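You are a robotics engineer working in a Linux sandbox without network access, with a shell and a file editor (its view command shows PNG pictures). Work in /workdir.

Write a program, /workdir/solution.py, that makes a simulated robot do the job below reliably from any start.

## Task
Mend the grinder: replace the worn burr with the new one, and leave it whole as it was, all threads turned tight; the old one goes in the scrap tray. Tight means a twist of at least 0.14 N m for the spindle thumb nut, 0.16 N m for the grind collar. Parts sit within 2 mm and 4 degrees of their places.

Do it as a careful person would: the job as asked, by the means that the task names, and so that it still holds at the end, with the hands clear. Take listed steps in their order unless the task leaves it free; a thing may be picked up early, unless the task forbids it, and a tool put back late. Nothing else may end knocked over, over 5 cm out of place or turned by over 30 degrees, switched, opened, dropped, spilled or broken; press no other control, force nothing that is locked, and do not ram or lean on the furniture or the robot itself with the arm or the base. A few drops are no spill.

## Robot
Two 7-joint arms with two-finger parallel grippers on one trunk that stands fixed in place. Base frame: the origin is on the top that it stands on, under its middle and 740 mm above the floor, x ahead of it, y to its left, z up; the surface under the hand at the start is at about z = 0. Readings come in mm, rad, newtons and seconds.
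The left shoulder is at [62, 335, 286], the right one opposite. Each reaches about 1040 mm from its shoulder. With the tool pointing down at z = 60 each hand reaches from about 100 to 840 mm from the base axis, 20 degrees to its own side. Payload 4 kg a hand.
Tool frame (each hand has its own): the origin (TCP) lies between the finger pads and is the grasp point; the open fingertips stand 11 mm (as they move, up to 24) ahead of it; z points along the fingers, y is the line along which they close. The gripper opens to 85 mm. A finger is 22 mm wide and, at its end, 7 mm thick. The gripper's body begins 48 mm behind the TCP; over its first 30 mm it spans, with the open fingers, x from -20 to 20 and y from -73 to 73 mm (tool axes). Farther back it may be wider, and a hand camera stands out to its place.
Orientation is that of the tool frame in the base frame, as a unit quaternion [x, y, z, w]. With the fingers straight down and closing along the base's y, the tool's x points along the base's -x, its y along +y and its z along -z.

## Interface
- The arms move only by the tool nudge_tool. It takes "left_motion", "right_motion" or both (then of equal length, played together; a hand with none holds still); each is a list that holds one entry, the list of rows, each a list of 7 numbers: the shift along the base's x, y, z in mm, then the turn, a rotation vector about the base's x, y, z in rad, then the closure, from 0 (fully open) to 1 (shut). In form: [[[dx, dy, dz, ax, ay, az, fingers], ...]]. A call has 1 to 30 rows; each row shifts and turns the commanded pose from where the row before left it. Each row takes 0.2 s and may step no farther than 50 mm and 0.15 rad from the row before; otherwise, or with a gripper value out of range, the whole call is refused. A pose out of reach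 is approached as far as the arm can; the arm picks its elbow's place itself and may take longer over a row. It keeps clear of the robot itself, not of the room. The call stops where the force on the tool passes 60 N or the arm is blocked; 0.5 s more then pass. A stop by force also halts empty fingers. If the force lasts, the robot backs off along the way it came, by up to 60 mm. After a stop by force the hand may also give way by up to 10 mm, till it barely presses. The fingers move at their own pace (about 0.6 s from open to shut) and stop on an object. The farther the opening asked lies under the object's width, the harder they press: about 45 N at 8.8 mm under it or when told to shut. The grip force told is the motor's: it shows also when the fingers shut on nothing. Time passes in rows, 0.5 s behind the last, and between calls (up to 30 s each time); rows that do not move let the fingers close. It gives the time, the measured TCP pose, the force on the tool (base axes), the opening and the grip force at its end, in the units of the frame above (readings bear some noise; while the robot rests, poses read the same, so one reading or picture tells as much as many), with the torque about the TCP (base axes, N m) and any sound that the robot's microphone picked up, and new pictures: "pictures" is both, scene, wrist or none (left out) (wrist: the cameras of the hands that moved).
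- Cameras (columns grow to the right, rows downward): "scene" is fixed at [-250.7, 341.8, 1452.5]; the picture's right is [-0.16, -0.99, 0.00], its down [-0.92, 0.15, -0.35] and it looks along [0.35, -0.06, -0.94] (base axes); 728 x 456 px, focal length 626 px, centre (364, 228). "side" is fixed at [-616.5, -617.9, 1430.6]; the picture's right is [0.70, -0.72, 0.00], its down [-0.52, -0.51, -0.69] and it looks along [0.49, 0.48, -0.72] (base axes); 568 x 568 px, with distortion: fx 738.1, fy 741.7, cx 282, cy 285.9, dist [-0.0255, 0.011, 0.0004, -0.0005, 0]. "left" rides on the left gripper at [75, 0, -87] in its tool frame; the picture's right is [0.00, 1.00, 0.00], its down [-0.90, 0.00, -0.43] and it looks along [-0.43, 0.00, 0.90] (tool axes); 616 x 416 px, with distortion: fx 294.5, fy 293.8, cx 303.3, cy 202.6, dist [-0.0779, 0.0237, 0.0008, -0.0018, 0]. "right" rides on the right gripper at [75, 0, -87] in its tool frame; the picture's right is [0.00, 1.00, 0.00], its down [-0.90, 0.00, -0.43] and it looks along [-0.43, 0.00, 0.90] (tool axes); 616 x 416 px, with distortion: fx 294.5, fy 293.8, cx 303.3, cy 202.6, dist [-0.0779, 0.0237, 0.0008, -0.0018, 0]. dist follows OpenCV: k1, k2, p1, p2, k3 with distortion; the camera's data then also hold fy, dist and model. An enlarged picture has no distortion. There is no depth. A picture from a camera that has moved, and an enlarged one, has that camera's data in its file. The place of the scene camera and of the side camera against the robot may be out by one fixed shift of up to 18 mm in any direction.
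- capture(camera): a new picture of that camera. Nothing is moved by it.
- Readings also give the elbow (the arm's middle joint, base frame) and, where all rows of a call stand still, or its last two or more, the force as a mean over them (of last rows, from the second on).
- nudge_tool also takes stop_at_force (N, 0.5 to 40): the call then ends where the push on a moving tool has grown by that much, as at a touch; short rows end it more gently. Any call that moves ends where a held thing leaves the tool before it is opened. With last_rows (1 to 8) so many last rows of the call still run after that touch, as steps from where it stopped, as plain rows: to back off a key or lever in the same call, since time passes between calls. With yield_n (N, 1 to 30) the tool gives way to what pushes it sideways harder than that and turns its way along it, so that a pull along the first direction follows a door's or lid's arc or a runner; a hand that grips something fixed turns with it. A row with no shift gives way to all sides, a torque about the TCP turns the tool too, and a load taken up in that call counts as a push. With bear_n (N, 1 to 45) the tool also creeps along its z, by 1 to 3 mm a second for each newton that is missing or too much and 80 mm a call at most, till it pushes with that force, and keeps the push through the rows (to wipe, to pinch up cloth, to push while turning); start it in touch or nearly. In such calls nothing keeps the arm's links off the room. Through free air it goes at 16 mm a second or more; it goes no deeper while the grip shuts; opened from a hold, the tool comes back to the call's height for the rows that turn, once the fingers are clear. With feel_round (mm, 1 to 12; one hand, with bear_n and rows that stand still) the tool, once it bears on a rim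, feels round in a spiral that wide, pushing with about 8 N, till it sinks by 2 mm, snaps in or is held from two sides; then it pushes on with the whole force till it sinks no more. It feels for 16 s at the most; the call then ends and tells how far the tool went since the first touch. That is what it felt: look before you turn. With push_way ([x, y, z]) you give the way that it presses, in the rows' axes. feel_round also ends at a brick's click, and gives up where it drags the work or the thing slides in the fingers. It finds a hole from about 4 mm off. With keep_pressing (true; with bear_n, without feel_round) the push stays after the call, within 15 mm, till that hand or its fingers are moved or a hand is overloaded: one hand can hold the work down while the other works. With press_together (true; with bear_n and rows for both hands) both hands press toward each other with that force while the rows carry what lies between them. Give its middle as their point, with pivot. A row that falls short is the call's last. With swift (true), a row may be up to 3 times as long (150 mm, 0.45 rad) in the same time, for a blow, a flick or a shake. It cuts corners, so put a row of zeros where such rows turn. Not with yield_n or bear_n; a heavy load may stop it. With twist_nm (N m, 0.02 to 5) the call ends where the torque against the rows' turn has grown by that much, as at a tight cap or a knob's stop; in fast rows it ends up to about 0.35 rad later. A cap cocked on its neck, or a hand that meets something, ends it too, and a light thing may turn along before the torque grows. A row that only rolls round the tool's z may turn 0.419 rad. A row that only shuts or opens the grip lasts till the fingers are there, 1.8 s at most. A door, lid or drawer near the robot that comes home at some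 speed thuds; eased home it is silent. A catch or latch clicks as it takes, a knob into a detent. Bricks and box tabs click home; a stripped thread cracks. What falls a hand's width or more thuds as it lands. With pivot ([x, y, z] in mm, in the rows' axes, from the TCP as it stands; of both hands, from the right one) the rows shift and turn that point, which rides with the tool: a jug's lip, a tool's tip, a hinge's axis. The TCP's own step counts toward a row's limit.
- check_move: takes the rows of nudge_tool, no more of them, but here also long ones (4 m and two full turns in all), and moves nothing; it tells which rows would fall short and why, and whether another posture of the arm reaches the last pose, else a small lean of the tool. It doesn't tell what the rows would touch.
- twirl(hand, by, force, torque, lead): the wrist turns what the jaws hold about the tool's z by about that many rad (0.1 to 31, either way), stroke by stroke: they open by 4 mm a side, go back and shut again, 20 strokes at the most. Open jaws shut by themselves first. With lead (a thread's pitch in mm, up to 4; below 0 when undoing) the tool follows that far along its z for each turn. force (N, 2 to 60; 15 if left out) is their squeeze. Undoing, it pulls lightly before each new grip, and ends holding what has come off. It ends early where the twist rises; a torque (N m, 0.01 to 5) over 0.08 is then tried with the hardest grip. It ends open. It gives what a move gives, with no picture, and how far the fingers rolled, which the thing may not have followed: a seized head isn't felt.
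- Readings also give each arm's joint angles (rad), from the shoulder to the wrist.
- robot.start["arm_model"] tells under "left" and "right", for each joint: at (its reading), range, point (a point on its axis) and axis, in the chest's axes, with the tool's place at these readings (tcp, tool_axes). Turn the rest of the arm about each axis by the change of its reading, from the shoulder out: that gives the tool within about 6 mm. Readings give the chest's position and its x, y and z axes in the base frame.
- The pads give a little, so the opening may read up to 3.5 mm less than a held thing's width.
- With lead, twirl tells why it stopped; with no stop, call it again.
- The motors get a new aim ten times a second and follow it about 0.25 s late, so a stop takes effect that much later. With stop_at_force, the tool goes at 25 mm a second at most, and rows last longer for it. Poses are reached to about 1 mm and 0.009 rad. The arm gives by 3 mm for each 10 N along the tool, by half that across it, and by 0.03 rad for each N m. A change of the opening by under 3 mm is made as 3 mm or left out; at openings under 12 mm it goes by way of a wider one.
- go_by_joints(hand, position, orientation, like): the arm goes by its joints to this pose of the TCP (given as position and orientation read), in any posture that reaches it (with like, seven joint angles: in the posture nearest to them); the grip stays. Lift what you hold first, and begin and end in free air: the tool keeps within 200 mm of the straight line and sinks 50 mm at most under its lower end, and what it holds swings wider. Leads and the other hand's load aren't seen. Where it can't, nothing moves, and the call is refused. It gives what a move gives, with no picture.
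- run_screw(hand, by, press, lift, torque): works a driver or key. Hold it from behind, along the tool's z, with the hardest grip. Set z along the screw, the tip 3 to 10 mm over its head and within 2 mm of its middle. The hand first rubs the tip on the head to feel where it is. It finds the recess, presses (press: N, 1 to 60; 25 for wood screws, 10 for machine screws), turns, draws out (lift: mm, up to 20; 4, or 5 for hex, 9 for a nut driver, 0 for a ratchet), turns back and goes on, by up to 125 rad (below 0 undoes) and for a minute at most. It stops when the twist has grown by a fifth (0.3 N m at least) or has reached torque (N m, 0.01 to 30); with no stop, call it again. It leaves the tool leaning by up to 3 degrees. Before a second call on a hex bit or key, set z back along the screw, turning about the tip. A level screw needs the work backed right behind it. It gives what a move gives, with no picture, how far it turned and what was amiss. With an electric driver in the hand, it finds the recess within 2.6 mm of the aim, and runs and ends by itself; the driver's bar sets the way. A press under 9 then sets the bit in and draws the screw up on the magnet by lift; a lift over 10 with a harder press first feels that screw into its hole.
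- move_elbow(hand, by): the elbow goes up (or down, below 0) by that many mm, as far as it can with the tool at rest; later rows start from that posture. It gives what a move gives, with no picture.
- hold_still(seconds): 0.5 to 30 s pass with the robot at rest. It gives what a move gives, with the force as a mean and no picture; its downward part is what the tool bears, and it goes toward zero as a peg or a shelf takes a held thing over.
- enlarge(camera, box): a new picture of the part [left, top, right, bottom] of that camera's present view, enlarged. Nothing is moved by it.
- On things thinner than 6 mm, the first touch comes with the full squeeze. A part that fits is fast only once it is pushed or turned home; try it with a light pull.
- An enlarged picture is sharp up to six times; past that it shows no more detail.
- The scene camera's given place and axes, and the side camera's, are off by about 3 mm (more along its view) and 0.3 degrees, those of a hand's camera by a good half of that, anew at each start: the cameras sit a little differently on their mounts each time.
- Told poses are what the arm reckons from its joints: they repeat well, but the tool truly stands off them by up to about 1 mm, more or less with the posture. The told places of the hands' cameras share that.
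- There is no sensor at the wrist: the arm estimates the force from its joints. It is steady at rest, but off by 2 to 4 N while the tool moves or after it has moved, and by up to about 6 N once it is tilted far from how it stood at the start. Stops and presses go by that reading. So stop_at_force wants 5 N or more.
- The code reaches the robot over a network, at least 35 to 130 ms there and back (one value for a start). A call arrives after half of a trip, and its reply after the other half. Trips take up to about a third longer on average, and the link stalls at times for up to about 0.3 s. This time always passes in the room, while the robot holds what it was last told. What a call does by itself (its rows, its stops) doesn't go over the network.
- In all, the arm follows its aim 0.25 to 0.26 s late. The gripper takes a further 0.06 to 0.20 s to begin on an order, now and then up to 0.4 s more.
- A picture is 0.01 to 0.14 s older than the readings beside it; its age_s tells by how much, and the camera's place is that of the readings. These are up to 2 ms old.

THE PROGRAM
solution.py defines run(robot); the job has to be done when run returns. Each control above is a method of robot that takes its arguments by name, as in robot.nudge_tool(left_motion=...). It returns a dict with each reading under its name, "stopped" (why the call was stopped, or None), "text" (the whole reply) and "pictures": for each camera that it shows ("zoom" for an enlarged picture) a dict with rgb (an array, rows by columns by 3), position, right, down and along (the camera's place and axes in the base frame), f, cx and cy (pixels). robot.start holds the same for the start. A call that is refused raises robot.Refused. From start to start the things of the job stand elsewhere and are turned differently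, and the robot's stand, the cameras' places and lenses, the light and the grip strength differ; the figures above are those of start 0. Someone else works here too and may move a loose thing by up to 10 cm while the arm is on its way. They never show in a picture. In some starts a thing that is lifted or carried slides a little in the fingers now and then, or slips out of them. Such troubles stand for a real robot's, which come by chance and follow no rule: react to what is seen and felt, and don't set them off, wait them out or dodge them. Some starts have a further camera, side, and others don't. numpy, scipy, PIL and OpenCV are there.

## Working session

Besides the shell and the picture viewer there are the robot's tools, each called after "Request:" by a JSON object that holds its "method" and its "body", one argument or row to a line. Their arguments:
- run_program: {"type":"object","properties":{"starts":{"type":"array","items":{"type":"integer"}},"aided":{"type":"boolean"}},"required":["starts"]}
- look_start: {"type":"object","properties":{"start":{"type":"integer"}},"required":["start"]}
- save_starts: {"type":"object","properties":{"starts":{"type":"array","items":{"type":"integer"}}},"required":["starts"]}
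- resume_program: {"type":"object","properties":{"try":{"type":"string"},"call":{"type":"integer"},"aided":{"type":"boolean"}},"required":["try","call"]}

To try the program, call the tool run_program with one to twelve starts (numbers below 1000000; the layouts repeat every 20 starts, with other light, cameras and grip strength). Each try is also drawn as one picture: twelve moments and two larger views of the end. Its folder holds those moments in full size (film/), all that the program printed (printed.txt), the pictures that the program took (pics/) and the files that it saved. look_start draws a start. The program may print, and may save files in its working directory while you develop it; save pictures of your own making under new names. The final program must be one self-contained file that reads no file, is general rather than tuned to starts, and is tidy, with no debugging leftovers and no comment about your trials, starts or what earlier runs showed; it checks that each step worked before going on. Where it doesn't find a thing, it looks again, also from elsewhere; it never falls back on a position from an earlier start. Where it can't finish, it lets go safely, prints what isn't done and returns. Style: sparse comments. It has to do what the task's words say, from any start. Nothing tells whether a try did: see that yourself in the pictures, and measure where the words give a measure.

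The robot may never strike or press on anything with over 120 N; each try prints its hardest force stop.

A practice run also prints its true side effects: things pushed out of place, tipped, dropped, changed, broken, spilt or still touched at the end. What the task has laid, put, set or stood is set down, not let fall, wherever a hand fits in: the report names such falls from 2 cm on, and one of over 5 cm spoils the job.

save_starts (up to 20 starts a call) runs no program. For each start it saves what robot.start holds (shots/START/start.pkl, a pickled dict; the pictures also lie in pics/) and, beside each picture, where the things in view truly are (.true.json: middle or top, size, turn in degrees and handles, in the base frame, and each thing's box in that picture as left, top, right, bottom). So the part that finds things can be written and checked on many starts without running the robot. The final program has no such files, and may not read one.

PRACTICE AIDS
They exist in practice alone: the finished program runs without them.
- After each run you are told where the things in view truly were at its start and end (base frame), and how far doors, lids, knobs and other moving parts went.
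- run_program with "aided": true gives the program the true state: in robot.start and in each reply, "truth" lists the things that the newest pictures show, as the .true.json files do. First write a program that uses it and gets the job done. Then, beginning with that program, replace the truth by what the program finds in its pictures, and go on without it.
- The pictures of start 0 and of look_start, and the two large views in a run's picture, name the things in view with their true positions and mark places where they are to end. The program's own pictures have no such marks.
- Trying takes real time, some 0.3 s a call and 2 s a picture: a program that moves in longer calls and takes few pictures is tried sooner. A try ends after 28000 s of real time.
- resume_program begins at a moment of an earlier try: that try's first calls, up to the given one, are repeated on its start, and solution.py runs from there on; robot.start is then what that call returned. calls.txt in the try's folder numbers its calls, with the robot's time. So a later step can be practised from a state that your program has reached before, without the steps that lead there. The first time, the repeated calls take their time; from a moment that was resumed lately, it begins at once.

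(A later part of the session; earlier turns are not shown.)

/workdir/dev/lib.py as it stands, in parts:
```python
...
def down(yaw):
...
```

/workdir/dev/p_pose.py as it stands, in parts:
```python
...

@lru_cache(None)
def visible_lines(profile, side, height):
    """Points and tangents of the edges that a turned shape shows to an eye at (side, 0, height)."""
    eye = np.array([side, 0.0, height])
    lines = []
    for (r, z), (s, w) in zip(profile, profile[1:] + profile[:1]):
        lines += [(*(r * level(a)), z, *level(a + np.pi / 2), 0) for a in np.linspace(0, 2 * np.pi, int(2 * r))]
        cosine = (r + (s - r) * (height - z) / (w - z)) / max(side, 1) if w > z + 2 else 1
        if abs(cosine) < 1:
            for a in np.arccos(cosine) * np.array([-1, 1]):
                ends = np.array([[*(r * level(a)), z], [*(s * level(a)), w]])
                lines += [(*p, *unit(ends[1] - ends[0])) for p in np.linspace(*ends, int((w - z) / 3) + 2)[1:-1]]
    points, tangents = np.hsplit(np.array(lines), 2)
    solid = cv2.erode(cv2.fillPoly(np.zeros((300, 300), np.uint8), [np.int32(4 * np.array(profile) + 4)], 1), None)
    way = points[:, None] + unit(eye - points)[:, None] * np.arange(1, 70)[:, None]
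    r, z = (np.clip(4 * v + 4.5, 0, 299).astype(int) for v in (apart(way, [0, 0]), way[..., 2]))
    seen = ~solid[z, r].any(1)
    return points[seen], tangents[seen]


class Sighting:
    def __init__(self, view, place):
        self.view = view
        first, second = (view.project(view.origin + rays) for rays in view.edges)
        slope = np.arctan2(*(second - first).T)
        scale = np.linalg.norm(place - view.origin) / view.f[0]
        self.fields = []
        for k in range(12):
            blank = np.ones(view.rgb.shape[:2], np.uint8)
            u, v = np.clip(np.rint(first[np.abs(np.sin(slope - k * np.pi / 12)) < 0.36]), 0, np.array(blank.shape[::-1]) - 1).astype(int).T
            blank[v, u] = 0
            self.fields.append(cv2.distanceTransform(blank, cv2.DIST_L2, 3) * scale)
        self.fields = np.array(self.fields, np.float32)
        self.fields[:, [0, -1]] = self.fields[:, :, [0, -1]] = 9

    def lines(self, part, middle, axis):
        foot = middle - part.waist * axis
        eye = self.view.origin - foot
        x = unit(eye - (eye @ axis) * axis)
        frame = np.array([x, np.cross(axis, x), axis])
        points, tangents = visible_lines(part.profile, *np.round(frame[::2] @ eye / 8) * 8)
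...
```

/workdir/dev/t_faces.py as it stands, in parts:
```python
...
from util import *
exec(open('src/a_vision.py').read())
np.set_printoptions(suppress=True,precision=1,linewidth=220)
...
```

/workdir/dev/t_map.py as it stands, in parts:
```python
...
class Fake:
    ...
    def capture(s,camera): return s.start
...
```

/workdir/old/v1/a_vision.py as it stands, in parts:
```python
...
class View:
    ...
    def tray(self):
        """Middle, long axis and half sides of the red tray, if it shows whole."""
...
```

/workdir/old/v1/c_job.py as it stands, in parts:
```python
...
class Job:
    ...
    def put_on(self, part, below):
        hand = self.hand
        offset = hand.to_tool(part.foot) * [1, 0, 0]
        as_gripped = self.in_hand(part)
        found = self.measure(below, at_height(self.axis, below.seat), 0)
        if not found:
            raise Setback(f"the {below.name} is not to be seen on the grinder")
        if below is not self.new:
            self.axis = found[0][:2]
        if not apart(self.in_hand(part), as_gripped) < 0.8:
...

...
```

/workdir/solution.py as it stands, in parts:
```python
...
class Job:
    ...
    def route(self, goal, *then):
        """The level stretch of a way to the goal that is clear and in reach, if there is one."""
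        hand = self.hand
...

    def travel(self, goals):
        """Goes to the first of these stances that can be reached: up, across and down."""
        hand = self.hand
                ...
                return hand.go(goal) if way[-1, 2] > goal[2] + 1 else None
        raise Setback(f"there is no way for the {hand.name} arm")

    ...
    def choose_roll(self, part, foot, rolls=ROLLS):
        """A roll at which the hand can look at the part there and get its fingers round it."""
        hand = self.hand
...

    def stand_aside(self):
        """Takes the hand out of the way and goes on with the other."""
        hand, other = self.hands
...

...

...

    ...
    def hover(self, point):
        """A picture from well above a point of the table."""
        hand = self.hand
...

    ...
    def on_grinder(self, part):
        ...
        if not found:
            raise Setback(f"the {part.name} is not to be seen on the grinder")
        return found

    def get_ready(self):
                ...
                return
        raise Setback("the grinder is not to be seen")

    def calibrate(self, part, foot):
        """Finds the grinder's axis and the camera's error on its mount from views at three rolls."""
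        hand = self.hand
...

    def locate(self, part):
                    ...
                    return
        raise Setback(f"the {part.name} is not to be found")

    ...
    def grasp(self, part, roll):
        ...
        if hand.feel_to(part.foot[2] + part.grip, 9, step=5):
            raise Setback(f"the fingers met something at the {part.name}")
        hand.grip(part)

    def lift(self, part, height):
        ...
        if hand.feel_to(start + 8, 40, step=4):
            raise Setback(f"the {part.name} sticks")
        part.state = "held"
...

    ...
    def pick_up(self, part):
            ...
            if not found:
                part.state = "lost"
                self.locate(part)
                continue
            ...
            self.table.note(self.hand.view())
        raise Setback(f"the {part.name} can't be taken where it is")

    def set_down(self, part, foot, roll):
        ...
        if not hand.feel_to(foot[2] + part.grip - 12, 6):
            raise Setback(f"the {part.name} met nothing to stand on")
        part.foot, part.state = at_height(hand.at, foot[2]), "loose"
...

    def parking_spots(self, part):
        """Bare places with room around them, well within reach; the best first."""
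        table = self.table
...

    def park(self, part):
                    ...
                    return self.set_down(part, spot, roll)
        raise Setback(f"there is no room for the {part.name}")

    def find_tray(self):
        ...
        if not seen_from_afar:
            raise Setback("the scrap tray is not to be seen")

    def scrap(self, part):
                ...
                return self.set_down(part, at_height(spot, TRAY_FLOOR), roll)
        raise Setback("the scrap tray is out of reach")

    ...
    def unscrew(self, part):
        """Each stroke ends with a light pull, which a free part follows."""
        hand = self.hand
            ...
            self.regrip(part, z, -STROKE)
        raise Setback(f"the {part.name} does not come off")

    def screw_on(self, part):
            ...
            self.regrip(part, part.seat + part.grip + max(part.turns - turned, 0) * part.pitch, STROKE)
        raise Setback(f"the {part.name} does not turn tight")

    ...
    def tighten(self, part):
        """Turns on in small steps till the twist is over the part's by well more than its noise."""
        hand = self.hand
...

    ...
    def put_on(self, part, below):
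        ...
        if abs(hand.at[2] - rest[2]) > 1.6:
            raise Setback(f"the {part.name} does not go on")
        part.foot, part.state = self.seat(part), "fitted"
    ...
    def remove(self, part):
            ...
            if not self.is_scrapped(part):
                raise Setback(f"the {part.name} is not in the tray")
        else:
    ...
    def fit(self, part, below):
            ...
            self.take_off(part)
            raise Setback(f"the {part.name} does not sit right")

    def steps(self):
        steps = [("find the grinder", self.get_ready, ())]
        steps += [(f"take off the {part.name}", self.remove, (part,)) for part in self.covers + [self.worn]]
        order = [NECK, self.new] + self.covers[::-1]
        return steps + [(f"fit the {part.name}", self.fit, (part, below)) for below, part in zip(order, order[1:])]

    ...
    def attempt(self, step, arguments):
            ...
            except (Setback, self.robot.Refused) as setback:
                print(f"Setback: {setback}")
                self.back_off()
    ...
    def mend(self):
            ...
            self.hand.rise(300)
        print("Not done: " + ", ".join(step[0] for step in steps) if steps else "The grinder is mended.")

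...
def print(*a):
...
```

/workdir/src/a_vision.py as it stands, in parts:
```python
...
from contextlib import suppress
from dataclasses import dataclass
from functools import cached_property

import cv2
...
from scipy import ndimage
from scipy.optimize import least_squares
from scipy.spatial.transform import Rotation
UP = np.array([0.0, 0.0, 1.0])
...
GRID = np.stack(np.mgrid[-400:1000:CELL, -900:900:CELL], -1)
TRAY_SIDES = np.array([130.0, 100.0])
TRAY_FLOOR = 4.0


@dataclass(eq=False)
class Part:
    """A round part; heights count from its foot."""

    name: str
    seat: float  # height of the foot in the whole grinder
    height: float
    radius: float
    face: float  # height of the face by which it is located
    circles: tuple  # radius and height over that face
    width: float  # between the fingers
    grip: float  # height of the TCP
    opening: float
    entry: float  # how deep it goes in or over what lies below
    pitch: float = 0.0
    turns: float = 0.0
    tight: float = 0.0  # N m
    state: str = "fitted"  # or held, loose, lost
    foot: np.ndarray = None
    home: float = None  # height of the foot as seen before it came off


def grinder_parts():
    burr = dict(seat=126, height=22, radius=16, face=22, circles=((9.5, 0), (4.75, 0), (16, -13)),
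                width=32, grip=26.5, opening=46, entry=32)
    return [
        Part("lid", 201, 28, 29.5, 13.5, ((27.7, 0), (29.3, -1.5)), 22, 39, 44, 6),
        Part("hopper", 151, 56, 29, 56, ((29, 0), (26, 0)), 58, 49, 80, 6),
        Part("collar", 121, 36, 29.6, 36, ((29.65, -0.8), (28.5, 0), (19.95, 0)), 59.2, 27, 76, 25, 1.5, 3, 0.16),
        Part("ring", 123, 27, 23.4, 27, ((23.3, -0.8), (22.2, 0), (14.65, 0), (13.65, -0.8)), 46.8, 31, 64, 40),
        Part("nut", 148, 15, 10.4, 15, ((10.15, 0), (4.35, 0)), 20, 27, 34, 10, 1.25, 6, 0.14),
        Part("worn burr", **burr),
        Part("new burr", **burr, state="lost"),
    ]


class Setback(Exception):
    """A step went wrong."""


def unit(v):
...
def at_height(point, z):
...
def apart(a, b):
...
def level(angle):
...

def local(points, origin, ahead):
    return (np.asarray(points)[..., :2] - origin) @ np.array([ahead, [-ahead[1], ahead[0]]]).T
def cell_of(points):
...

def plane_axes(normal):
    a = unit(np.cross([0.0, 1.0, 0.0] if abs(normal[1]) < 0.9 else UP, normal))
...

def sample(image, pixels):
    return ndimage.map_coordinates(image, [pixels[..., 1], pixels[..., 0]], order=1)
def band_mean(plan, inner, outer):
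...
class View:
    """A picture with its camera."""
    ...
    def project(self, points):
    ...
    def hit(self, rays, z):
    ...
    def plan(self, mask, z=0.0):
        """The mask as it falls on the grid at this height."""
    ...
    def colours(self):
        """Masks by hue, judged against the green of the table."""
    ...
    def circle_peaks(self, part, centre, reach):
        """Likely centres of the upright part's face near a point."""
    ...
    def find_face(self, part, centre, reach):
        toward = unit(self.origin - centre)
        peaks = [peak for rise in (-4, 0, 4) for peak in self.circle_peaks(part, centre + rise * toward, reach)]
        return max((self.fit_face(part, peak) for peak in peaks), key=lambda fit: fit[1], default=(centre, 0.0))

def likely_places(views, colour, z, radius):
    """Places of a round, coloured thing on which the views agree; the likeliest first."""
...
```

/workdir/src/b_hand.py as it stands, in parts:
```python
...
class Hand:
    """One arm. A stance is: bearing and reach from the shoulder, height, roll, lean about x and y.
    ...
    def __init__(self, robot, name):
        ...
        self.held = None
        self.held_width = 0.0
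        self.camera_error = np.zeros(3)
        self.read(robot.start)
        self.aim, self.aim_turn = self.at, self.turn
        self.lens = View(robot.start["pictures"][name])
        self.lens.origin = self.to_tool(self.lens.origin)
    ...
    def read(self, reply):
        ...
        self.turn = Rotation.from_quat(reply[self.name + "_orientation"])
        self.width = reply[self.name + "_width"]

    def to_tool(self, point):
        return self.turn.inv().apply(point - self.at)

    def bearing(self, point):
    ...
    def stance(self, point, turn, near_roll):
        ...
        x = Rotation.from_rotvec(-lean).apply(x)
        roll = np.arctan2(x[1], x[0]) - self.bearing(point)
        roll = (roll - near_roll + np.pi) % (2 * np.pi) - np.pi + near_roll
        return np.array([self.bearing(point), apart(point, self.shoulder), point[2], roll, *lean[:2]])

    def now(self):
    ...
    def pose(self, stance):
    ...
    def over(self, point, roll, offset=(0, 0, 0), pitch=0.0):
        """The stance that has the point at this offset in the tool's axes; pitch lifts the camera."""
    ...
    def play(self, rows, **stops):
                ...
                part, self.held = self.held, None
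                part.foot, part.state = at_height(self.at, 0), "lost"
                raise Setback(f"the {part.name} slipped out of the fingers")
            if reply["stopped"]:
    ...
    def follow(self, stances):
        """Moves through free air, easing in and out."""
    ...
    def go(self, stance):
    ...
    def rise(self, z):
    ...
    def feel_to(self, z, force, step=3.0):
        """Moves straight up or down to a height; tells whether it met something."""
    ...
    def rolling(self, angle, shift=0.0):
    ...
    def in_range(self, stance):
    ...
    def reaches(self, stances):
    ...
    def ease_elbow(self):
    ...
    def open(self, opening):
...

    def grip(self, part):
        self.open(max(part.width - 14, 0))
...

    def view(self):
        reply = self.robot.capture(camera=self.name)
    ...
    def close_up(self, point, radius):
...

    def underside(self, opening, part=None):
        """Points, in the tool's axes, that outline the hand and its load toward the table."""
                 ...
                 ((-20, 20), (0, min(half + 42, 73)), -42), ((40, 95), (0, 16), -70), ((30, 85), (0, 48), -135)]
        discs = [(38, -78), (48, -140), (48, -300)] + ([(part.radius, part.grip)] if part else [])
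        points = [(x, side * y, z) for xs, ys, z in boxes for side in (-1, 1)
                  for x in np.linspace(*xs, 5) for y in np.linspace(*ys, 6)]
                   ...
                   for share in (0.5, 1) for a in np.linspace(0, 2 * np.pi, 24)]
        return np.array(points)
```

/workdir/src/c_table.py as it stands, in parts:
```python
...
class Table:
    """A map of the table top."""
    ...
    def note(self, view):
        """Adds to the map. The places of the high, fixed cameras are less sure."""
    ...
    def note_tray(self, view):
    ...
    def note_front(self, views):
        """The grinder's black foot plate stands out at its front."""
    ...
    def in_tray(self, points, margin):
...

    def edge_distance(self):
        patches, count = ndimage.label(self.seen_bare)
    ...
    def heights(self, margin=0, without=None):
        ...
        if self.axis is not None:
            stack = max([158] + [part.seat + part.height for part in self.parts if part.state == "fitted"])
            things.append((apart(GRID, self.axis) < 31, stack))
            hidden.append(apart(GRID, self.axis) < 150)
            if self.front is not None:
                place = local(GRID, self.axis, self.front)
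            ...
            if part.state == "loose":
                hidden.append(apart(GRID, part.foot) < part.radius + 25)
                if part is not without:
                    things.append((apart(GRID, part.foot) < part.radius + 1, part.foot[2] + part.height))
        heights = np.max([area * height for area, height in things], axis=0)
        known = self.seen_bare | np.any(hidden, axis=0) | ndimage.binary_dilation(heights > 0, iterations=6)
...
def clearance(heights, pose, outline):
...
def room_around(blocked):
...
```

View /workdir/v/f.png

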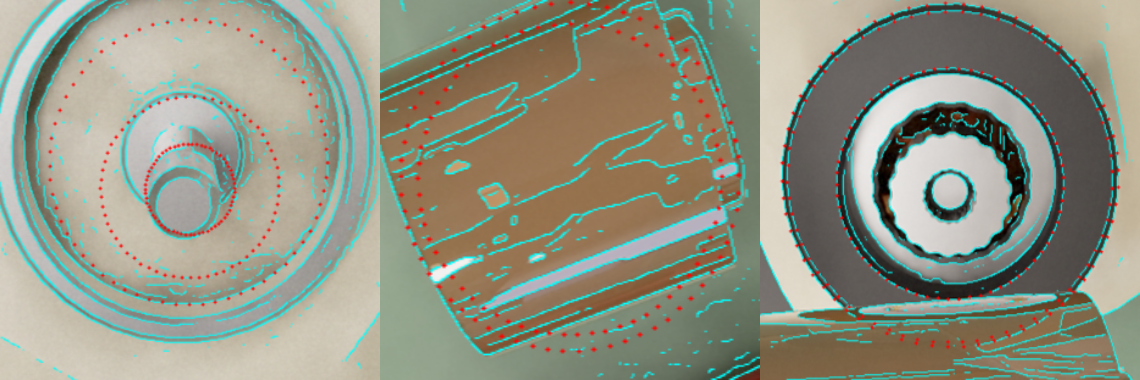

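```bash
cd /workdir && python3 - <<'E'
s=open('src/a_vision.py').read()
a=s.index("@dataclass"); b=s.index("class Setback")
s=s[:a]+'''@dataclass(eq=False)
class Part:
    """A turned part; heights count from its foot."""

    name: str
    profile: tuple  # radius and height of each corner of its section
    seat: float  # height of the foot in the whole grinder
    face: float  # height of the face by which it is measured
    circles: tuple  # radius and height over that face
    waist: float = 0.0  # height of its widest band
    width: float = 0.0  # between the fingers
    grip: float = 0.0  # height of the TCP
    entry: float = 0.0  # how deep it goes in or over what lies below
    lead: float = 0.0
    turns: float = 0.0
    tight: float = 0.0  # N m
    state: str = "fitted"  # or held, loose, lost
    foot: np.ndarray = None
    axis: np.ndarray = field(default_factory=UP.copy)

    def __post_init__(self):
        self.radius, self.height = np.max(self.profile, axis=0)
        self.opening = self.width + PLAY
        self.thread = self.lead * self.turns

    @property
    def middle(self):
        return self.foot + self.waist * self.axis

    def points(self):
        a = unit(np.cross(self.axis, np.eye(3)[np.abs(self.axis).argmin()]))
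        ring = level(np.linspace(0, 2 * np.pi, 24)).T @ [a, np.cross(self.axis, a)]
        return np.vstack([self.foot + z * self.axis + r * ring for r, z in self.profile])


def grinder_parts():
    burr = dict(profile=((4.75, 0), (16, 0), (16, 9), (9.5, 22), (4.75, 22)),
                seat=126, face=22, circles=((9.5, 0), (4.75, 0), (16, -13)),
                waist=6, width=32, grip=26.5, entry=32)
    return [
        Part("lid", ((0, 0), (24.5, 0), (24.5, 6), (29.3, 6), (29.3, 13), (10.5, 13.5), (10.5, 27), (0, 28)),
             seat=201, face=13.5, circles=((27.7, 0), (29.3, -1.5)),
             waist=10, width=22, grip=39, entry=6),
        Part("hopper", ((15, 0), (17.7, 0), (17.7, 6), (29, 6), (29, 56), (26, 56), (26, 9), (15, 9)),
             seat=151, face=56, circles=((29, 0), (26, 0)),
             waist=31, width=58, grip=49, entry=6),
        Part("collar", ((26.2, 0), (29.5, 0), (29.5, 36), (19.5, 36), (19, 29.5), (26.2, 29.5)),
             seat=121, face=36, circles=((29.65, -0.8), (28.5, 0), (19.95, 0)),
             waist=18, width=59.2, grip=27, entry=25, lead=1.5, turns=3, tight=0.16),
        Part("ring", ((17, 0), (20.5, 0), (20.5, 5), (23.3, 5), (23.3, 21.3), (23, 27), (14, 27), (14, 21.3)),
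             seat=123, face=27, circles=((23.3, -0.8), (22.2, 0), (14.65, 0), (13.65, -0.8)),
             waist=15, width=46.8, grip=31, entry=40),
        Part("nut", ((4.5, 0), (10.2, 0), (10.2, 15), (4.5, 15)),
             seat=148, face=15, circles=((10.15, 0), (4.35, 0)),
             waist=7.5, width=20, grip=27, entry=10, lead=1.25, turns=6, tight=0.14),
        Part("worn burr", **burr),
        Part("new burr", **burr, state="lost"),
    ]


'''+s[b:]
s=s.replace("import dataclass\n","import dataclass, field\n").replace("import cached_property\n","import cached_property, lru_cache\nfrom itertools import product\n").replace("import least_squares","import least_squares, minimize")
s=s.replace("TRAY_FLOOR = 4.0\n","TRAY_FLOOR = 4.0\nPLAY = 18.0  # between the open fingers and a part\n")
a=s.index("def plane_axes"); b=s.index("def sample"); s=s[:a]+s[b:]
s=s.replace("def local(",'''def wrap(angle):
    return (angle + np.pi) % (2 * np.pi) - np.pi


def local(''')
s=s.replace('''        toward = unit(self.origin - centre)
        peaks = [peak for rise in (-4, 0, 4) for peak in self.circle_peaks(part, centre + rise * toward, reach)]
''','''        starts = centre + np.outer(np.linspace(-7, 7, 5), unit(self.origin - centre))
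        peaks = [peak for start in starts for peak in self.circle_peaks(part, start, reach)]
''')
s+='''

@lru_cache(None)
def visible_lines(profile, side, height):
    """Points and tangents of the edges that a turned shape shows to an eye at (side, 0, height)."""
    lines = []
    for (r, z), (s, w) in zip(profile, profile[1:] + profile[:1]):
        lines += [(*(r * level(a)), z, *level(a + np.pi / 2), 0) for a in np.linspace(0, 2 * np.pi, int(2 * r))]
        cosine = (r + (s - r) * (height - z) / (w - z)) / max(side, 1) if w > z + 2 else 1
        for a in (np.arccos(cosine), -np.arccos(cosine)) if abs(cosine) < 1 else ():
            low, high = np.array([[*(r * level(a)), z], [*(s * level(a)), w]])
            lines += [(*p, *unit(high - low)) for p in np.linspace(low, high, int((w - z) / 3) + 2)[1:-1]]
    points, tangents = np.hsplit(np.array(lines), 2)
    solid = cv2.erode(cv2.fillPoly(np.zeros((300, 300), np.uint8), [np.int32(4 * np.array(profile) + 4)], 1), None)
    sight = points[:, None] + unit([side, 0, height] - points)[:, None] * np.arange(1, 70)[:, None]
    r, z = (np.clip(4 * v + 4.5, 0, 299).astype(int) for v in (apart(sight, [0, 0]), sight[..., 2]))
    seen = ~solid[z, r].any(1)
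    return points[seen], tangents[seen]


class Sighting:
    """Scores poses of a part by how near its lines fall to edges of like slope in a view."""

    def __init__(self, view, part, place):
        self.view, self.part = view, part
        self.pixel = np.linalg.norm(place - view.origin) / view.f[0]
        first, second = (view.project(view.origin + rays) for rays in view.edges)
        slopes = np.arctan2(*(second - first).T)
        blank = np.ones((12, *view.rgb.shape[:2]), np.uint8)
        for k, layer in enumerate(blank):
            layer[self.index(first[np.abs(np.sin(slopes - k * np.pi / 12)) < 0.36])] = 0
        self.gaps = np.array([cv2.distanceTransform(layer, cv2.DIST_L2, 3) for layer in blank])
        self.gaps[:, [0, -1]] = self.gaps[:, :, [0, -1]] = 99

    def index(self, pixels):
        return tuple(np.clip(pixels[..., 1 - i] + 0.5, 0, self.view.rgb.shape[i] - 1).astype(int) for i in (0, 1))

    def match(self, middle, axis, slack, shifts=0):
        foot = middle - self.part.waist * axis
        eye = self.view.origin - foot
        side = unit(eye - (eye @ axis) * axis)
        frame = np.array([side, np.cross(axis, side), axis])
        points, tangents = visible_lines(self.part.profile, *np.round(frame[::2] @ eye / 8) * 8)
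        first, second = (self.view.project(foot + p @ frame) for p in (points, points + tangents))
        layers = np.rint(np.arctan2(*(second - first).T) / np.pi * 12).astype(int) % 12
        return 1 / (1 + (self.gaps[(layers, *self.index(first + shifts))] * (self.pixel / slack)) ** 2) - 0.3


def find_pose(part, views, place, reach=26):
    """Middle and axis of a part that lies anyhow near a place, and how well the views bear that out."""
    sightings = [Sighting(view, part, place) for view in views]
    step = 1 + part.radius / 15
    middles = place + np.mgrid[-reach:reach:step, -reach:reach:step, -reach:reach:2 * step].reshape(3, -1).T
    z = np.linspace(-1, 1, 240)
    axes = np.c_[(np.sqrt(1 - z * z) * level(2.4 * np.arange(len(z)))).T, z]
    scores = 0
    for s in sightings:
        pixels = s.view.project(middles) - s.view.project(place)
        shifts, index = np.unique(np.rint(pixels * s.pixel / step) * step / s.pixel, axis=0, return_inverse=True)
        scores += np.array([s.match(place, axis, 0.7 * step, shifts[:, None]).sum(1) for axis in axes])[:, index.ravel()]

    def cost(x, slack):
        return -sum(s.match(x[:3], unit(x[3:]), slack).sum() for s in sightings)

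    def refine(x):
        for slack in (1.6, 0.8, 0.5):
            options = dict(initial_simplex=x + 2 * slack * np.eye(7, 6), maxfev=150)
            x = minimize(cost, x, (slack,), "Nelder-Mead", options=options).x
        return x

    fits = []
    for _ in range(8):
        i, j = np.unravel_index(scores.argmax(), scores.shape)
        fits.append(refine(np.r_[middles[j], axes[i] * part.radius]))
        scores[axes @ axes[i] > 0.9] = -np.inf
    best = min(fits, key=lambda x: cost(x, 0.5))
    end_for_end = refine(np.r_[best[:3] + (part.height - 2 * part.waist) * unit(best[3:]), -best[3:]])
    middle, axis = np.split(min(best, end_for_end, key=lambda x: cost(x, 0.5)), 2)
    return middle, unit(axis), np.median([s.match(middle, unit(axis), 0.5).mean() for s in sightings])
'''
open('src/a_vision.py','w').write(s)

s=open('src/b_hand.py').read()
s=s.replace('''        self.held_width = 0.0
''','''        self.held_width = self.held_foot = self.held_axis = None
        self.rest_pitch = 0.0  # at which the load is to be set down
''')
s=s.replace('''        self.width = reply[self.name + "_width"]
''','''        self.width = reply[self.name + "_width"]
        if self.held:
            self.held.foot, self.held.axis = self.at + self.turn.apply(self.held_foot), self.turn.apply(self.held_axis)
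''')
s=s.replace('''        roll = np.arctan2(x[1], x[0]) - self.bearing(point)
        roll = (roll - near_roll + np.pi) % (2 * np.pi) - np.pi + near_roll
''','''        roll = near_roll + wrap(np.arctan2(x[1], x[0]) - self.bearing(point) - near_roll)
''')
s=s.replace('''                part.foot, part.state = at_height(self.at, 0), "lost"
''','''                part.state = "lost"
''')
a=s.index("    def grip("); b=s.index("    def view(")
s=s[:a]+'''    def grip(self, part, width, rest_pitch=0.0):
        self.open(max(width - 14, 0))
        if abs(self.width - width) > 4.5:
            raise Setback(f"the fingers missed the {part.name}")
        self.held, self.held_width, self.rest_pitch = part, self.width, rest_pitch
        self.held_foot, self.held_axis = self.to_tool(part.foot), self.turn.inv().apply(part.axis)

'''+s[b:]
s=s.replace("def underside(self, opening, part=None):","def underside(self, opening, loaded=True):")
s=s.replace("        discs = [(38, -78), (48, -140), (48, -300)] + ([(part.radius, part.grip)] if part else [])\n","        discs = [(38, -78), (48, -140), (48, -190), (55, -240), (75, -310), (60, -360)]\n")
s=s.replace("        return np.array(points)\n","        return np.vstack([points, self.to_tool(self.held.points())] if loaded and self.held else points)\n")
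open('src/b_hand.py','w').write(s)

s=open('src/c_table.py').read()
s=s.replace('''            stack = max([158] + [part.seat + part.height for part in self.parts if part.state == "fitted"])
            things.append((apart(GRID, self.axis) < 31, stack))
            hidden.append(apart(GRID, self.axis) < 150)
''','''            out = apart(GRID, self.axis)
            things += [(out < 6, 158), (out < 26, 128)]
            things += [(out < part.radius + 1, part.seat + part.height + part.entry * (part.state == "lost"))
                       for part in self.parts if part.state in ("fitted", "lost") and part is not without]
            hidden.append(out < 150)
''')
s=s.replace('''                hidden.append(apart(GRID, part.foot) < part.radius + 25)
                if part is not without:
                    things.append((apart(GRID, part.foot) < part.radius + 1, part.foot[2] + part.height))
''','''                out = apart(GRID, part.middle) - apart(part.points(), part.middle).max()
                hidden.append(out < 25)
                if part is not without:
                    things.append((out < 1, part.points()[:, 2].max()))
''')
s=s.replace('''    def edge_distance(self):''','''    def ledges(self):
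        """Places other than the table itself where a part may come to rest."""
        frame = np.array([self.front, [-self.front[1], self.front[0]]])
        places = [at_height(self.axis + [85, y] @ frame, 10) for y in (-28, 28)]
        if self.tray:
            places += [at_height(self.tray[0] + x * self.tray[1], TRAY_FLOOR) for x in (-24, 24)]
        return places + [at_height(self.axis + corner, 122) for corner in product((-24, 24), repeat=2)]

    def edge_distance(self):''')
open('src/c_table.py','w').write(s)
E
cat > src/d_job.py <<'E'


NECK = Part("neck", ((25, 6.5),), seat=121, face=6.5, circles=((25.15, -0.7), (24.15, 0), (22.35, 0)))
LOOK = (45, 0, 72)  # where a face lies in the tool's axes to be measured
ASKANCE = ((50, -65, 72), (50, 65, 72), (140, 0, 72))
ROLLS = np.array(sorted(np.arange(-9, 10) * 0.31, key=abs))
PITCHES = np.arange(-3, 6) * 0.195
STROKE = 1.45


class Job:
    def __init__(self, robot):
        self.robot = robot
        self.hands = [Hand(robot, "right"), Hand(robot, "left")]
        self.parts = grinder_parts()
        *self.covers, self.worn, self.new = self.parts
        self.table = Table(self.parts, self.hands)
        self.failed_grips = []

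    @property
    def hand(self):
        return self.hands[0]

    def seat(self, part):
        return at_height(self.table.axis, part.seat)

    # Moving about

    def route(self, goal, *then):
        """The level stretch of a way to the goal that is clear and in reach, if there is one."""
        hand = self.hand
        if not all(map(hand.in_range, (goal, *then))):
            return None
        heights = np.maximum(self.table.heights(margin=12), 58)
        outline = hand.underside(max(hand.width, hand.opening))
        ways = []
        for bulge in (0, -70, 70, -150):
            way = np.linspace(hand.now(), goal, 21)
            way[:, 1] += bulge * np.sin(np.linspace(0, np.pi, len(way)))
            safe = max(s[2] + 14 - clearance(heights, hand.pose(s), outline) for s in way)
            way[:, 2] = np.linspace(*np.maximum(way[[0, -1], 2], safe), len(way))
            ways.append((safe + 2 * abs(bulge), way))
        ways.sort(key=lambda entry: entry[0])
        return next((way for _, way in ways if hand.reaches([*way[::2], goal, *then])), None)

    def travel(self, goals):
        """Goes to the first of these stances that can be reached: up, across and down."""
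        hand = self.hand
        hand.ease_elbow()
        for goal in goals:
            if np.abs((goal - hand.now()) * [500, 1, 1, 100, 100, 100]).max() < 15:
                return hand.go(goal)
            way = self.route(goal)
            if way is not None:
                hand.rise(way[0, 2])
                hand.follow(way[1:])
                return hand.go(goal) if way[-1, 2] > goal[2] + 1 else None
        raise Setback(f"there is no way for the {hand.name} arm")

    def vantages(self, point, rolls, part=None, scales=(1, 1.3, 1.6, 2, 2.4), look=LOOK):
        """Stances, one for each roll, with a clear line of sight to the point."""
        hand = self.hand
        heights = self.table.heights(margin=8, without=part)
        outline = hand.underside(max(hand.width, hand.opening))
        sight = look - hand.lens.origin
        for roll in rolls:
            for scale in scales:
                target = hand.lens.origin + scale * sight
                stance = hand.over(point, roll, target)
                line = target - np.outer(range(55, 150, 10) if part else [], unit(sight))
                if hand.in_range(stance) and clearance(heights, hand.pose(stance), np.vstack([outline, line])) > 12:
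                    yield stance
                    break

    def choose_roll(self, part, foot, rolls=ROLLS):
        """A roll at which the hand can look at the part there and get its fingers round it."""
        hand = self.hand
        outline = hand.underside(part.opening, loaded=False)
        for margin in (12, 4):
            heights = self.table.heights(margin, without=part)
            for roll in rolls:
                grip = hand.over(foot + part.grip * UP, roll)
                if hand.in_range(grip) and clearance(heights, hand.pose(grip), outline) > 0.5:
                    look = next(self.vantages(foot + part.face * UP, [roll], part), None)
                    if look is not None and self.route(look, grip) is not None:
                        return roll
        return None

    def stand_aside(self):
        """Takes the hand out of the way and goes on with the other."""
        hand, other = self.hands
        inland = self.table.edge_distance()
        busy = [other.shoulder, self.table.axis, (other.shoulder + self.table.axis) / 2]
        busy += [part.foot[:2] for part in self.parts if part.state == "loose"]
        stances = [np.array([b, 320, 500, np.clip(hand.now()[3], -1.5, 1.5), 0, 0]) for b in np.arange(-1.5, 1.6, 0.1)]

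        def merit(stance):
            point = hand.pose(stance)[0]
            return min(apart(busy, point).min(), 480) + 3 * min(inland[cell_of(point)], 150) - 20 * abs(stance[0])

        self.travel(sorted(stances, key=merit, reverse=True))
        self.hands.reverse()

    # Looking

    def overviews(self):
        cameras = [name for name in ("scene", "side") if name in self.robot.start["pictures"]]
        return [self.table.note(View(self.robot.capture(camera=name)["pictures"][name])) for name in cameras]

    def hover(self, point, scale=2.2):
        """A picture from well above a point of the table."""
        hand = self.hand
        point = hand.shoulder + level(hand.bearing(point)) * np.clip(apart(point, hand.shoulder), 240, 640)
        self.travel(self.vantages(at_height(point, 20), (0, -1.5, 1.5), scales=np.linspace(scale, 2.5, 3)))
        return self.table.note(hand.view())

    def measure(self, part, foot, rolls=(0, -1.5, 1.5, -2.7, 2.7), reach=12, snap=2.5):
        """The foot of the part, if it stands near there. A height within snap is taken as expected."""
        face = foot + part.face * UP
        self.travel(self.vantages(face, rolls, part))
        view = self.hand.close_up(face, part.radius + reach + 2)
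        centre, support = view.find_face(part, face, reach)
        if support < 0.7 or abs(centre[2] - face[2]) > 11:
            return None
        if abs(centre[2] - face[2]) < snap:
            return at_height(view.hit(centre - view.origin, face[2]), foot[2])
        return centre - part.face * UP

    def on_grinder(self, part):
        foot = self.measure(part, self.seat(part))
        if foot is None or foot[2] != part.seat:
            return self.measure(part, self.seat(part), (-1.2, 1.2, 0), reach=25)
        return foot

    def get_ready(self):
        table, lid = self.table, self.covers[0]
        views = self.overviews() + [table.note(hand.view()) for hand in self.hands]
        any(map(table.note_tray, views))
        for place in likely_places(views, "gold", 14, self.new.radius)[:1]:
            self.new.foot, self.new.state = at_height(place, 0), "loose"
        for table.axis in likely_places(views, "timber", lid.seat + lid.face, lid.radius)[:3]:
            self.hands.sort(key=lambda hand: (330 < apart(hand.shoulder, table.axis) < 650, hand.name == "right"))
            self.stand_aside()
            foot = self.measure(lid, self.seat(lid), reach=28)
            if foot is not None:
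                table.note_front(self.calibrate(lid, foot))
                any(map(table.note_tray, self.overviews()))
                return
        raise Setback("the grinder is not to be seen")

    def calibrate(self, part, foot):
        """Finds the grinder's axis and the camera's error on its mount from views at three rolls."""
        hand = self.hand
        system, seen, views = [], [], []
        for rolls in ((-1.5, -1.0), (1.5, 1.0), (0,)):
            found = self.measure(part, foot, rolls, snap=0)
            if found is None:
                raise Setback(f"the {part.name} is not to be seen")
            views.append(self.table.note(hand.view()))
            system.append(np.c_[np.eye(3, 2), hand.turn.as_matrix()])
            seen.append(found - part.seat * UP)
        solution = np.linalg.lstsq(np.vstack(system), np.hstack(seen), rcond=None)[0]
        self.table.axis = solution[:2]
        hand.camera_error += solution[2:]
        return views

    def find_tray(self):
        table = self.table
        for shift in (0, 0, 90, -90):
            if table.note_tray(self.hover((table.tray[0] if table.tray else table.axis) + shift, 1.8)):
                return
            seen_from_afar = any(map(table.note_tray, self.overviews()))
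        if not seen_from_afar:
            raise Setback("the scrap tray is not to be seen")

    def inspect(self, part, place):
        """Notes how the part lies, if it is near the place."""
        views = []
        for look in ASKANCE:
            self.travel(self.vantages(place, ROLLS, part, (1.2, 1.6, 2, 2.4), look))
            views.append(self.hand.close_up(place, 1.3 * part.radius + 26))
        middle, axis, support = find_pose(part, views, place)
        others = [other.middle for other in self.parts if other.state == "loose"]
        if support < 0.25 or any(np.linalg.norm(middle - other) < 12 for other in others):
            return False
        part.foot, part.axis, part.state = middle - part.waist * axis, axis, "loose"
        if axis[2] > 0.985 and part.foot[2] < 2.5:
            part.foot, part.axis = at_height(middle, 0), UP
        elif axis[2] > 0.985 and apart(middle, self.table.axis) < 4 and -3 < part.foot[2] - part.seat < 10:
            part.state = "fitted"
        return True

    def guesses(self, part, last):
        """Where to look for a part: where it was, at patches on the table, then on the ledges."""
        table = self.table
        z = (part.radius + part.height / 2) / 2
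        if apart(last, table.axis) < 60 and last[2] > 100:
            yield self.seat(part) + (part.waist + part.entry / 2) * UP
        if last[2] < 60:
            yield at_height(last, z)
        spot, unexplained = last, np.ones(GRID.shape[:2], np.float32)
        for count in range(16):
            view = self.hover(spot)
            unexplained *= view.plan(view.colours["table"], 1.4 * z) < 0.5
            patches = unexplained * (table.heights(margin=4, without=part) == 0)
            inner = band_mean(patches, 0, 0.8 * part.radius)
            score = inner - band_mean(patches, 1.7 * part.radius, 2.5 * part.radius) - apart(GRID, last) / 800
            score[inner < 0.15] = -9
            best = GRID.reshape(-1, 2)[cv2.GaussianBlur(score, (0, 0), 0.5).argmax()]
            if apart(best, spot) < 90:
                yield at_height(best, z)
                unexplained[apart(GRID, best) < part.radius + 20] = 0
            spot = best
            if count == 5:
                yield from sorted(table.ledges() + z * UP, key=lambda place: apart(place, last))

    def locate(self, part):
        last = at_height(self.table.axis, 80) if part.foot is None else part.middle
        part.state = "lost"
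        self.hand.open(85)
        for place in self.guesses(part, last):
            with suppress(Setback):
                if self.inspect(part, place):
                    return
        raise Setback(f"the {part.name} is not to be found")

    # Picking up

    def grasp(self, part, roll):
        hand = self.hand
        hand.go(hand.over(at_height(part.foot, hand.aim[2]), roll))
        hand.go(hand.over(part.foot + (part.height + 30) * UP, roll))
        if hand.feel_to(part.foot[2] + part.grip, 9, step=5):
            raise Setback(f"the fingers met something at the {part.name}")
        hand.grip(part, part.width)

    def take_off(self, part):
        hand = self.hand
        foot = self.on_grinder(part)
        part.foot, part.axis = self.seat(part) if foot is None else foot, UP
        if foot is None:
            return
        self.grasp(part, 0)
        if part.thread:
            self.table.axis = foot[:2]
            self.unscrew(part)
        if hand.feel_to(hand.at[2] + 8, 40, step=4):
            raise Setback(f"the {part.name} sticks")
        part.state = "held"
        hand.rise(hand.at[2] + part.entry + 6)

    def pick_up(self, part):
        for _ in range(3):
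            roll = self.choose_roll(part, part.foot)
            foot = None if roll is None else self.measure(part, part.foot, [roll], reach=24)
            if foot is None or foot[2] != 0:
                return
            moved, part.foot = apart(foot, part.foot), foot
            if moved < 2:
                self.grasp(part, roll)
                part.state = "held"
                return
            self.table.note(self.hand.view())

    def take_upright(self, part):
        if part.state != "held":
            self.hand.open(part.opening)
        if part.state == "fitted":
            self.take_off(part)
        elif part.state == "loose" and part.axis[2] == 1 and part.foot[2] == 0:
            self.pick_up(part)
        return part.state == "held"

    def take(self, part):
        """Gets the part upright into the fingers from wherever it is."""
        for _ in range(5):
            if self.take_upright(part):
                return
            self.locate(part)
            if self.take_upright(part):
                return
            self.fetch(part)
        raise Setback(f"the {part.name} can't be stood up")

    def grips(self, part):
        """Ways to take the part as it lies, each with a cost for the tilt that it would leave."""
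        tilt = np.arccos(part.axis[2])
        heading = np.arctan2(part.axis[1], part.axis[0]) - self.hand.bearing(part.middle)
        if np.sin(tilt) < 0.2:
            sides = [(roll, np.pi * (tilt > 1)) for roll in ROLLS]
        else:
            sides = [(wrap(heading), tilt), (wrap(heading + np.pi), -tilt)]
        for (roll, lean), pitch in product(sides, PITCHES):
            rest = np.clip(pitch + lean, PITCHES[0], PITCHES[-1])
            if 0.75 * np.arctan(part.radius / part.waist) < abs(pitch + lean - rest) < np.pi / 2:
                rest = np.clip(pitch + lean - np.sign(lean) * np.pi / 2, PITCHES[0], PITCHES[-1])
            strain = abs(pitch) * (0.2 + 0.4 * abs(np.cos(roll)))
            yield abs(pitch + lean - rest) + strain, roll, pitch, 2 * part.radius, rest
        if abs(part.axis[2]) < 0.2:
            for side, pitch in product((-1, 1), PITCHES):
                yield 2 + abs(pitch), wrap(heading + side * np.pi / 2), pitch, part.height, 0.0

    def fetch(self, part):
        """Brings a part that lies badly to a free place and turns it toward upright on the way."""
        hand = self.hand
        options = []
        for play, margin, risk in ((PLAY, 4, 0), (9, 0, 0.8)):
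            heights = self.table.heights(margin, without=part)
            for (cost, roll, pitch, width, rest), depth in product(self.grips(part), (8, 5, 2.5, 0)):
                outline = np.vstack([hand.underside(width), hand.underside(width + play)])
                stance = hand.over(part.middle, roll, (0, 0, outline[:, 2].max() - depth), pitch)
                point, turn = hand.pose(stance)
                if hand.in_range(stance) and clearance(heights, (point, turn), outline) > 0.8:
                    cost += risk + 0.6 * np.exp(-depth / 2)
                    cost += sum((turn * failed.inv()).magnitude() < 0.3 for failed in self.failed_grips)
                    options.append((cost, stance, width, play, rest))
        options.sort(key=lambda option: option[0])
        for _, stance, width, play, rest in options[:40]:
            above = stance + np.eye(6)[2] * (np.ptp(part.points()[:, 2]) + 15)
            if self.route(above, stance) is not None:
                self.failed_grips.append(hand.pose(stance)[1])
                hand.open(width + play)
                self.travel([above])
                if hand.feel_to(stance[2], 9, step=5) and hand.at[2] > stance[2] + 3:
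                    raise Setback(f"the fingers met something at the {part.name}")
                hand.grip(part, width, rest)
                part.state, self.failed_grips = "held", []
                return self.park(part)
        self.make_room(part)

    def make_room(self, part):
        near = [other for other in self.parts if other is not part and other.state == "loose"]
        for other in sorted(near, key=lambda other: apart(other.middle, part.middle)):
            if apart(other.middle, part.middle) < 130 and self.take_upright(other):
                return self.park(other)
        raise Setback(f"the {part.name} can't be taken where it is")

    # Setting down

    def landing(self, spot, tips=(0,)):
        """A clear stance in reach in which the load touches down at the spot."""
        hand = self.hand
        heights = self.table.heights(margin=8)
        outline = hand.underside(hand.width + PLAY)
        easiest = np.pi / 2 if abs(hand.rest_pitch) > 0.3 else 0
        for tip, roll in product(tips, sorted(ROLLS, key=lambda roll: abs(abs(roll) - easiest))):
            stance = hand.over(spot, roll, hand.to_tool(hand.held.middle), hand.rest_pitch + tip)
            point, turn = hand.pose(stance)
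            stance[2] += spot[2] - (point + turn.apply(outline))[:, 2].min()
            if clearance(heights, hand.pose(stance), outline) > -0.5 and self.route(stance) is not None:
                return stance
        return None

    def set_down(self, part, stance, floor):
        hand = self.hand
        self.travel([stance + np.eye(6)[2] * 18])
        if not hand.feel_to(stance[2] - 12, 6):
            raise Setback(f"the {part.name} met nothing to stand on")
        hand.open(round(hand.width) + PLAY)
        part.state = "loose"
        if part.axis[2] > 0.9:
            part.foot, part.axis = at_height(part.foot, floor), UP
        hand.rise(part.points()[:, 2].max() + 40)

    def parking_spots(self, part):
        """Bare places with room around them, well within reach; the best first."""
        table = self.table
        heights = table.heights()
        room, open_space = room_around(~table.seen_bare | (heights > 0)), room_around(heights > 60)
        reach, other = (apart(GRID, hand.shoulder) for hand in self.hands)
        wants = [(room, part.radius + 55, 8), (open_space, 150, 4), (reach, 350, 4), (-reach, -590, 4), (other, 330, 4)]
        cost = apart(GRID, table.axis) + sum(weight * np.maximum(least - value, 0) for value, least, weight in wants)
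        cost[(room < part.radius + 20) | (reach < 280) | (reach > 650) | (other < 220) | (GRID[..., 0] < 50)] = np.inf
        while np.isfinite(cost.min()):
            spot = at_height(GRID.reshape(-1, 2)[cost.argmin()], 0)
            cost[apart(GRID, spot) < 40] = np.inf
            yield spot

    def park(self, part):
        for spot in self.parking_spots(part):
            stance = None if self.choose_roll(part, spot, ROLLS[:9]) is None else self.landing(spot)
            if stance is not None:
                self.travel(self.vantages(spot, (stance[3], *ROLLS), scales=(1.6, 2, 2.4)))
                view = self.table.note(self.hand.view())
                if view.plan(view.colours["table"])[apart(GRID, spot) < part.radius + 10].mean() > 0.97:
                    return self.set_down(part, stance, 0)
        raise Setback(f"there is no room for the {part.name}")

    def scrap(self, part):
        self.find_tray()
        spots = GRID[::3, ::3][self.table.in_tray(GRID[::3, ::3], -part.radius - 16)]
        for tips, spot in product([(0,), (-0.2, 0.2), (-0.4, 0.4)], spots[np.argsort(apart(spots, self.table.tray[0]))]):
            stance = self.landing(at_height(spot, TRAY_FLOOR), tips)
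            if stance is not None:
                return self.set_down(part, stance, TRAY_FLOOR)
        raise Setback("the scrap tray is out of reach")

    def is_scrapped(self, part):
        self.find_tray()
        foot = self.measure(part, part.foot, reach=20)
        if foot is None:
            self.locate(part)
        return self.table.in_tray(part.middle if foot is None else foot, -12)

    # Threads

    def regrip(self, part, z, roll):
        hand = self.hand
        hand.open(part.width + 10)
        part.foot, part.axis = at_height(self.table.axis, z - part.grip), UP
        hand.play(hand.rolling(roll - hand.now()[3]) + [[*(at_height(part.foot, z) - hand.aim), 0, 0, 0]])
        hand.grip(part, part.width)

    def unscrew(self, part):
        """Each stroke ends with a light pull, which a free part follows."""
        hand = self.hand
        z, lead = hand.aim[2], part.lead / (2 * np.pi)
        pull = [[0, 0, 1.5, 0, 0, 0]] * 2
        for _ in range(24):
            start, before = hand.now()[3], hand.at[2]
            if hand.play(hand.rolling(STROKE - start, (STROKE - start) * lead + 1) + pull, twist_nm=0.7):
                hand.play(pull)
            risen = (hand.now()[3] - start) * lead
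            if hand.at[2] > before + risen + 2:
                return
            z = min(z + risen, part.seat + part.grip + part.thread)
            hand.play([[0, 0, hand.at[2] - hand.aim[2], 0, 0, 0]])
            self.regrip(part, z, -STROKE)
        raise Setback(f"the {part.name} does not come off")

    def screw_on(self, part):
        hand = self.hand
        turned = 0
        for _ in range(24):
            start = hand.now()[3]
            angle = -STROKE - start
            stopped = hand.play(hand.rolling(angle, angle * part.lead / (2 * np.pi) - 0.5), twist_nm=0.3)
            turned += (start - hand.now()[3]) / (2 * np.pi)
            if (stopped or turned > part.turns + 1) and self.tighten(part):
                return
            self.regrip(part, part.seat + part.grip + max(part.turns - turned, 0) * part.lead, STROKE)
        raise Setback(f"the {part.name} does not turn tight")

    def twist(self):
        self.hand.play(self.hand.rolling(-0.04))
        return self.hand.moment[2]

    def tighten(self, part):
        """Turns on in small steps till the twist is over the part's by well more than its noise."""
        hand = self.hand
        hand.open(part.width + 10)
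        shift = at_height(self.table.axis, hand.at[2] + 1) - hand.aim
        hand.play(hand.rolling(0.6 - hand.now()[3]) + [[*shift, 0, 0, 0]])
        idle = [self.twist() for _ in range(8)]
        hand.grip(part, part.width)
        latest = []
        for _ in range(28):
            latest.insert(0, self.twist() - np.mean(idle))
            for count in range(2, min(len(latest), 8) + 1):
                if np.mean(latest[:count]) > part.tight + 0.25 * np.sqrt(1 / count + 1 / len(idle)):
                    return True
        return False

    # Putting together

    def put_on(self, part, below):
        hand = self.hand
        foot = self.on_grinder(below)
        if foot is None:
            raise Setback(f"the {below.name} is not to be seen on the grinder")
        if below is NECK or below.thread or apart(foot, self.table.axis) > 2:
            self.table.axis = foot[:2]
        offset = hand.held_foot * [1, 0, 0]
        rest = part.seat + part.grip + part.thread
        hand.go(hand.over(at_height(self.table.axis, hand.aim[2]), 0, offset))
        hand.go(hand.over(self.seat(part) + (part.grip + part.entry + 12) * UP, 0, offset))
        hand.feel_to(rest - 4, 6)
        if hand.at[2] > rest + 1.6:
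            hand.play([[0] * 6] * 2, bear_n=12, feel_round=3)
        if abs(hand.at[2] - rest) > 1.6:
            raise Setback(f"the {part.name} does not go on")
        part.state = "fitted"

    def sits_right(self, part):
        self.hand.open(part.opening)
        self.hand.rise(part.seat + part.height + 40)
        foot = self.on_grinder(part)
        return foot is not None and foot[2] == part.seat and apart(foot, self.table.axis) < (4 if part.thread else 1.6)

    # The whole job

    def put_aside(self, part):
        self.take(part)
        self.park(part)

    def throw_out(self, part):
        if not self.table.tray:
            self.find_tray()
        self.take(part)
        self.scrap(part)
        if not self.is_scrapped(part):
            raise Setback(f"the {part.name} is not in the tray")

    def fit(self, part, below):
        if part.state in ("held", "fitted"):
            self.put_aside(part)
        self.take(part)
        self.put_on(part, below)
        if part.thread:
            self.screw_on(part)
        if not self.sits_right(part):
            raise Setback(f"the {part.name} does not sit right")

    def check_tray(self):
        if self.worn.state != "loose" or not self.is_scrapped(self.worn):
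            self.throw_out(self.worn)

    def steps(self):
        order = [NECK, self.new] + self.covers[::-1]
        return [
            ("find the grinder", self.get_ready, ()),
            *[(f"take off the {part.name}", self.put_aside, (part,)) for part in self.covers],
            ("scrap the worn burr", self.throw_out, (self.worn,)),
            *[(f"fit the {part.name}", self.fit, (part, below)) for below, part in zip(order, order[1:])],
            ("check the scrap tray", self.check_tray, ()),
        ]

    def back_off(self):
        hand = self.hand
        with suppress(Setback, self.robot.Refused):
            if not hand.held or hand.held.state != "held":
                hand.open(min(hand.width + 14, 85))
            hand.rise(min(hand.at[2] + 60, 280))
            if hand.held:
                self.park(hand.held)

    def attempt(self, step, arguments):
        for _ in range(8):
            try:
                if self.hand.held:
                    raise Setback(f"the {self.hand.held.name} is still in the hand")
                step(*arguments)
                return True
            except (Setback, self.robot.Refused) as setback:
                print(f"Setback: {setback}")
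                self.back_off()
        return False

    def mend(self):
        steps = self.steps()
        while steps and self.attempt(*steps[0][1:]):
            steps.pop(0)
        with suppress(Setback, self.robot.Refused):
            self.hand.rise(300)
        print("Not done: " + ", ".join(step[0] for step in steps) if steps else "The grinder is mended.")


def run(robot):
    Job(robot).mend()
E
sed -i 's/        if part.state in ("held", "fitted"):/        if part.state == "fitted":/' src/d_job.py
python3 dev/build.py final && python3 -c "
import importlib.util
exec(open('/workdir/solution.py').read())
p=grinder_parts()[0]; p.foot=np.zeros(3); print(p.points().shape,p.radius,p.height,NECK.radius)"
```

```text
(192, 3) 29.3 28.0 25.0
```

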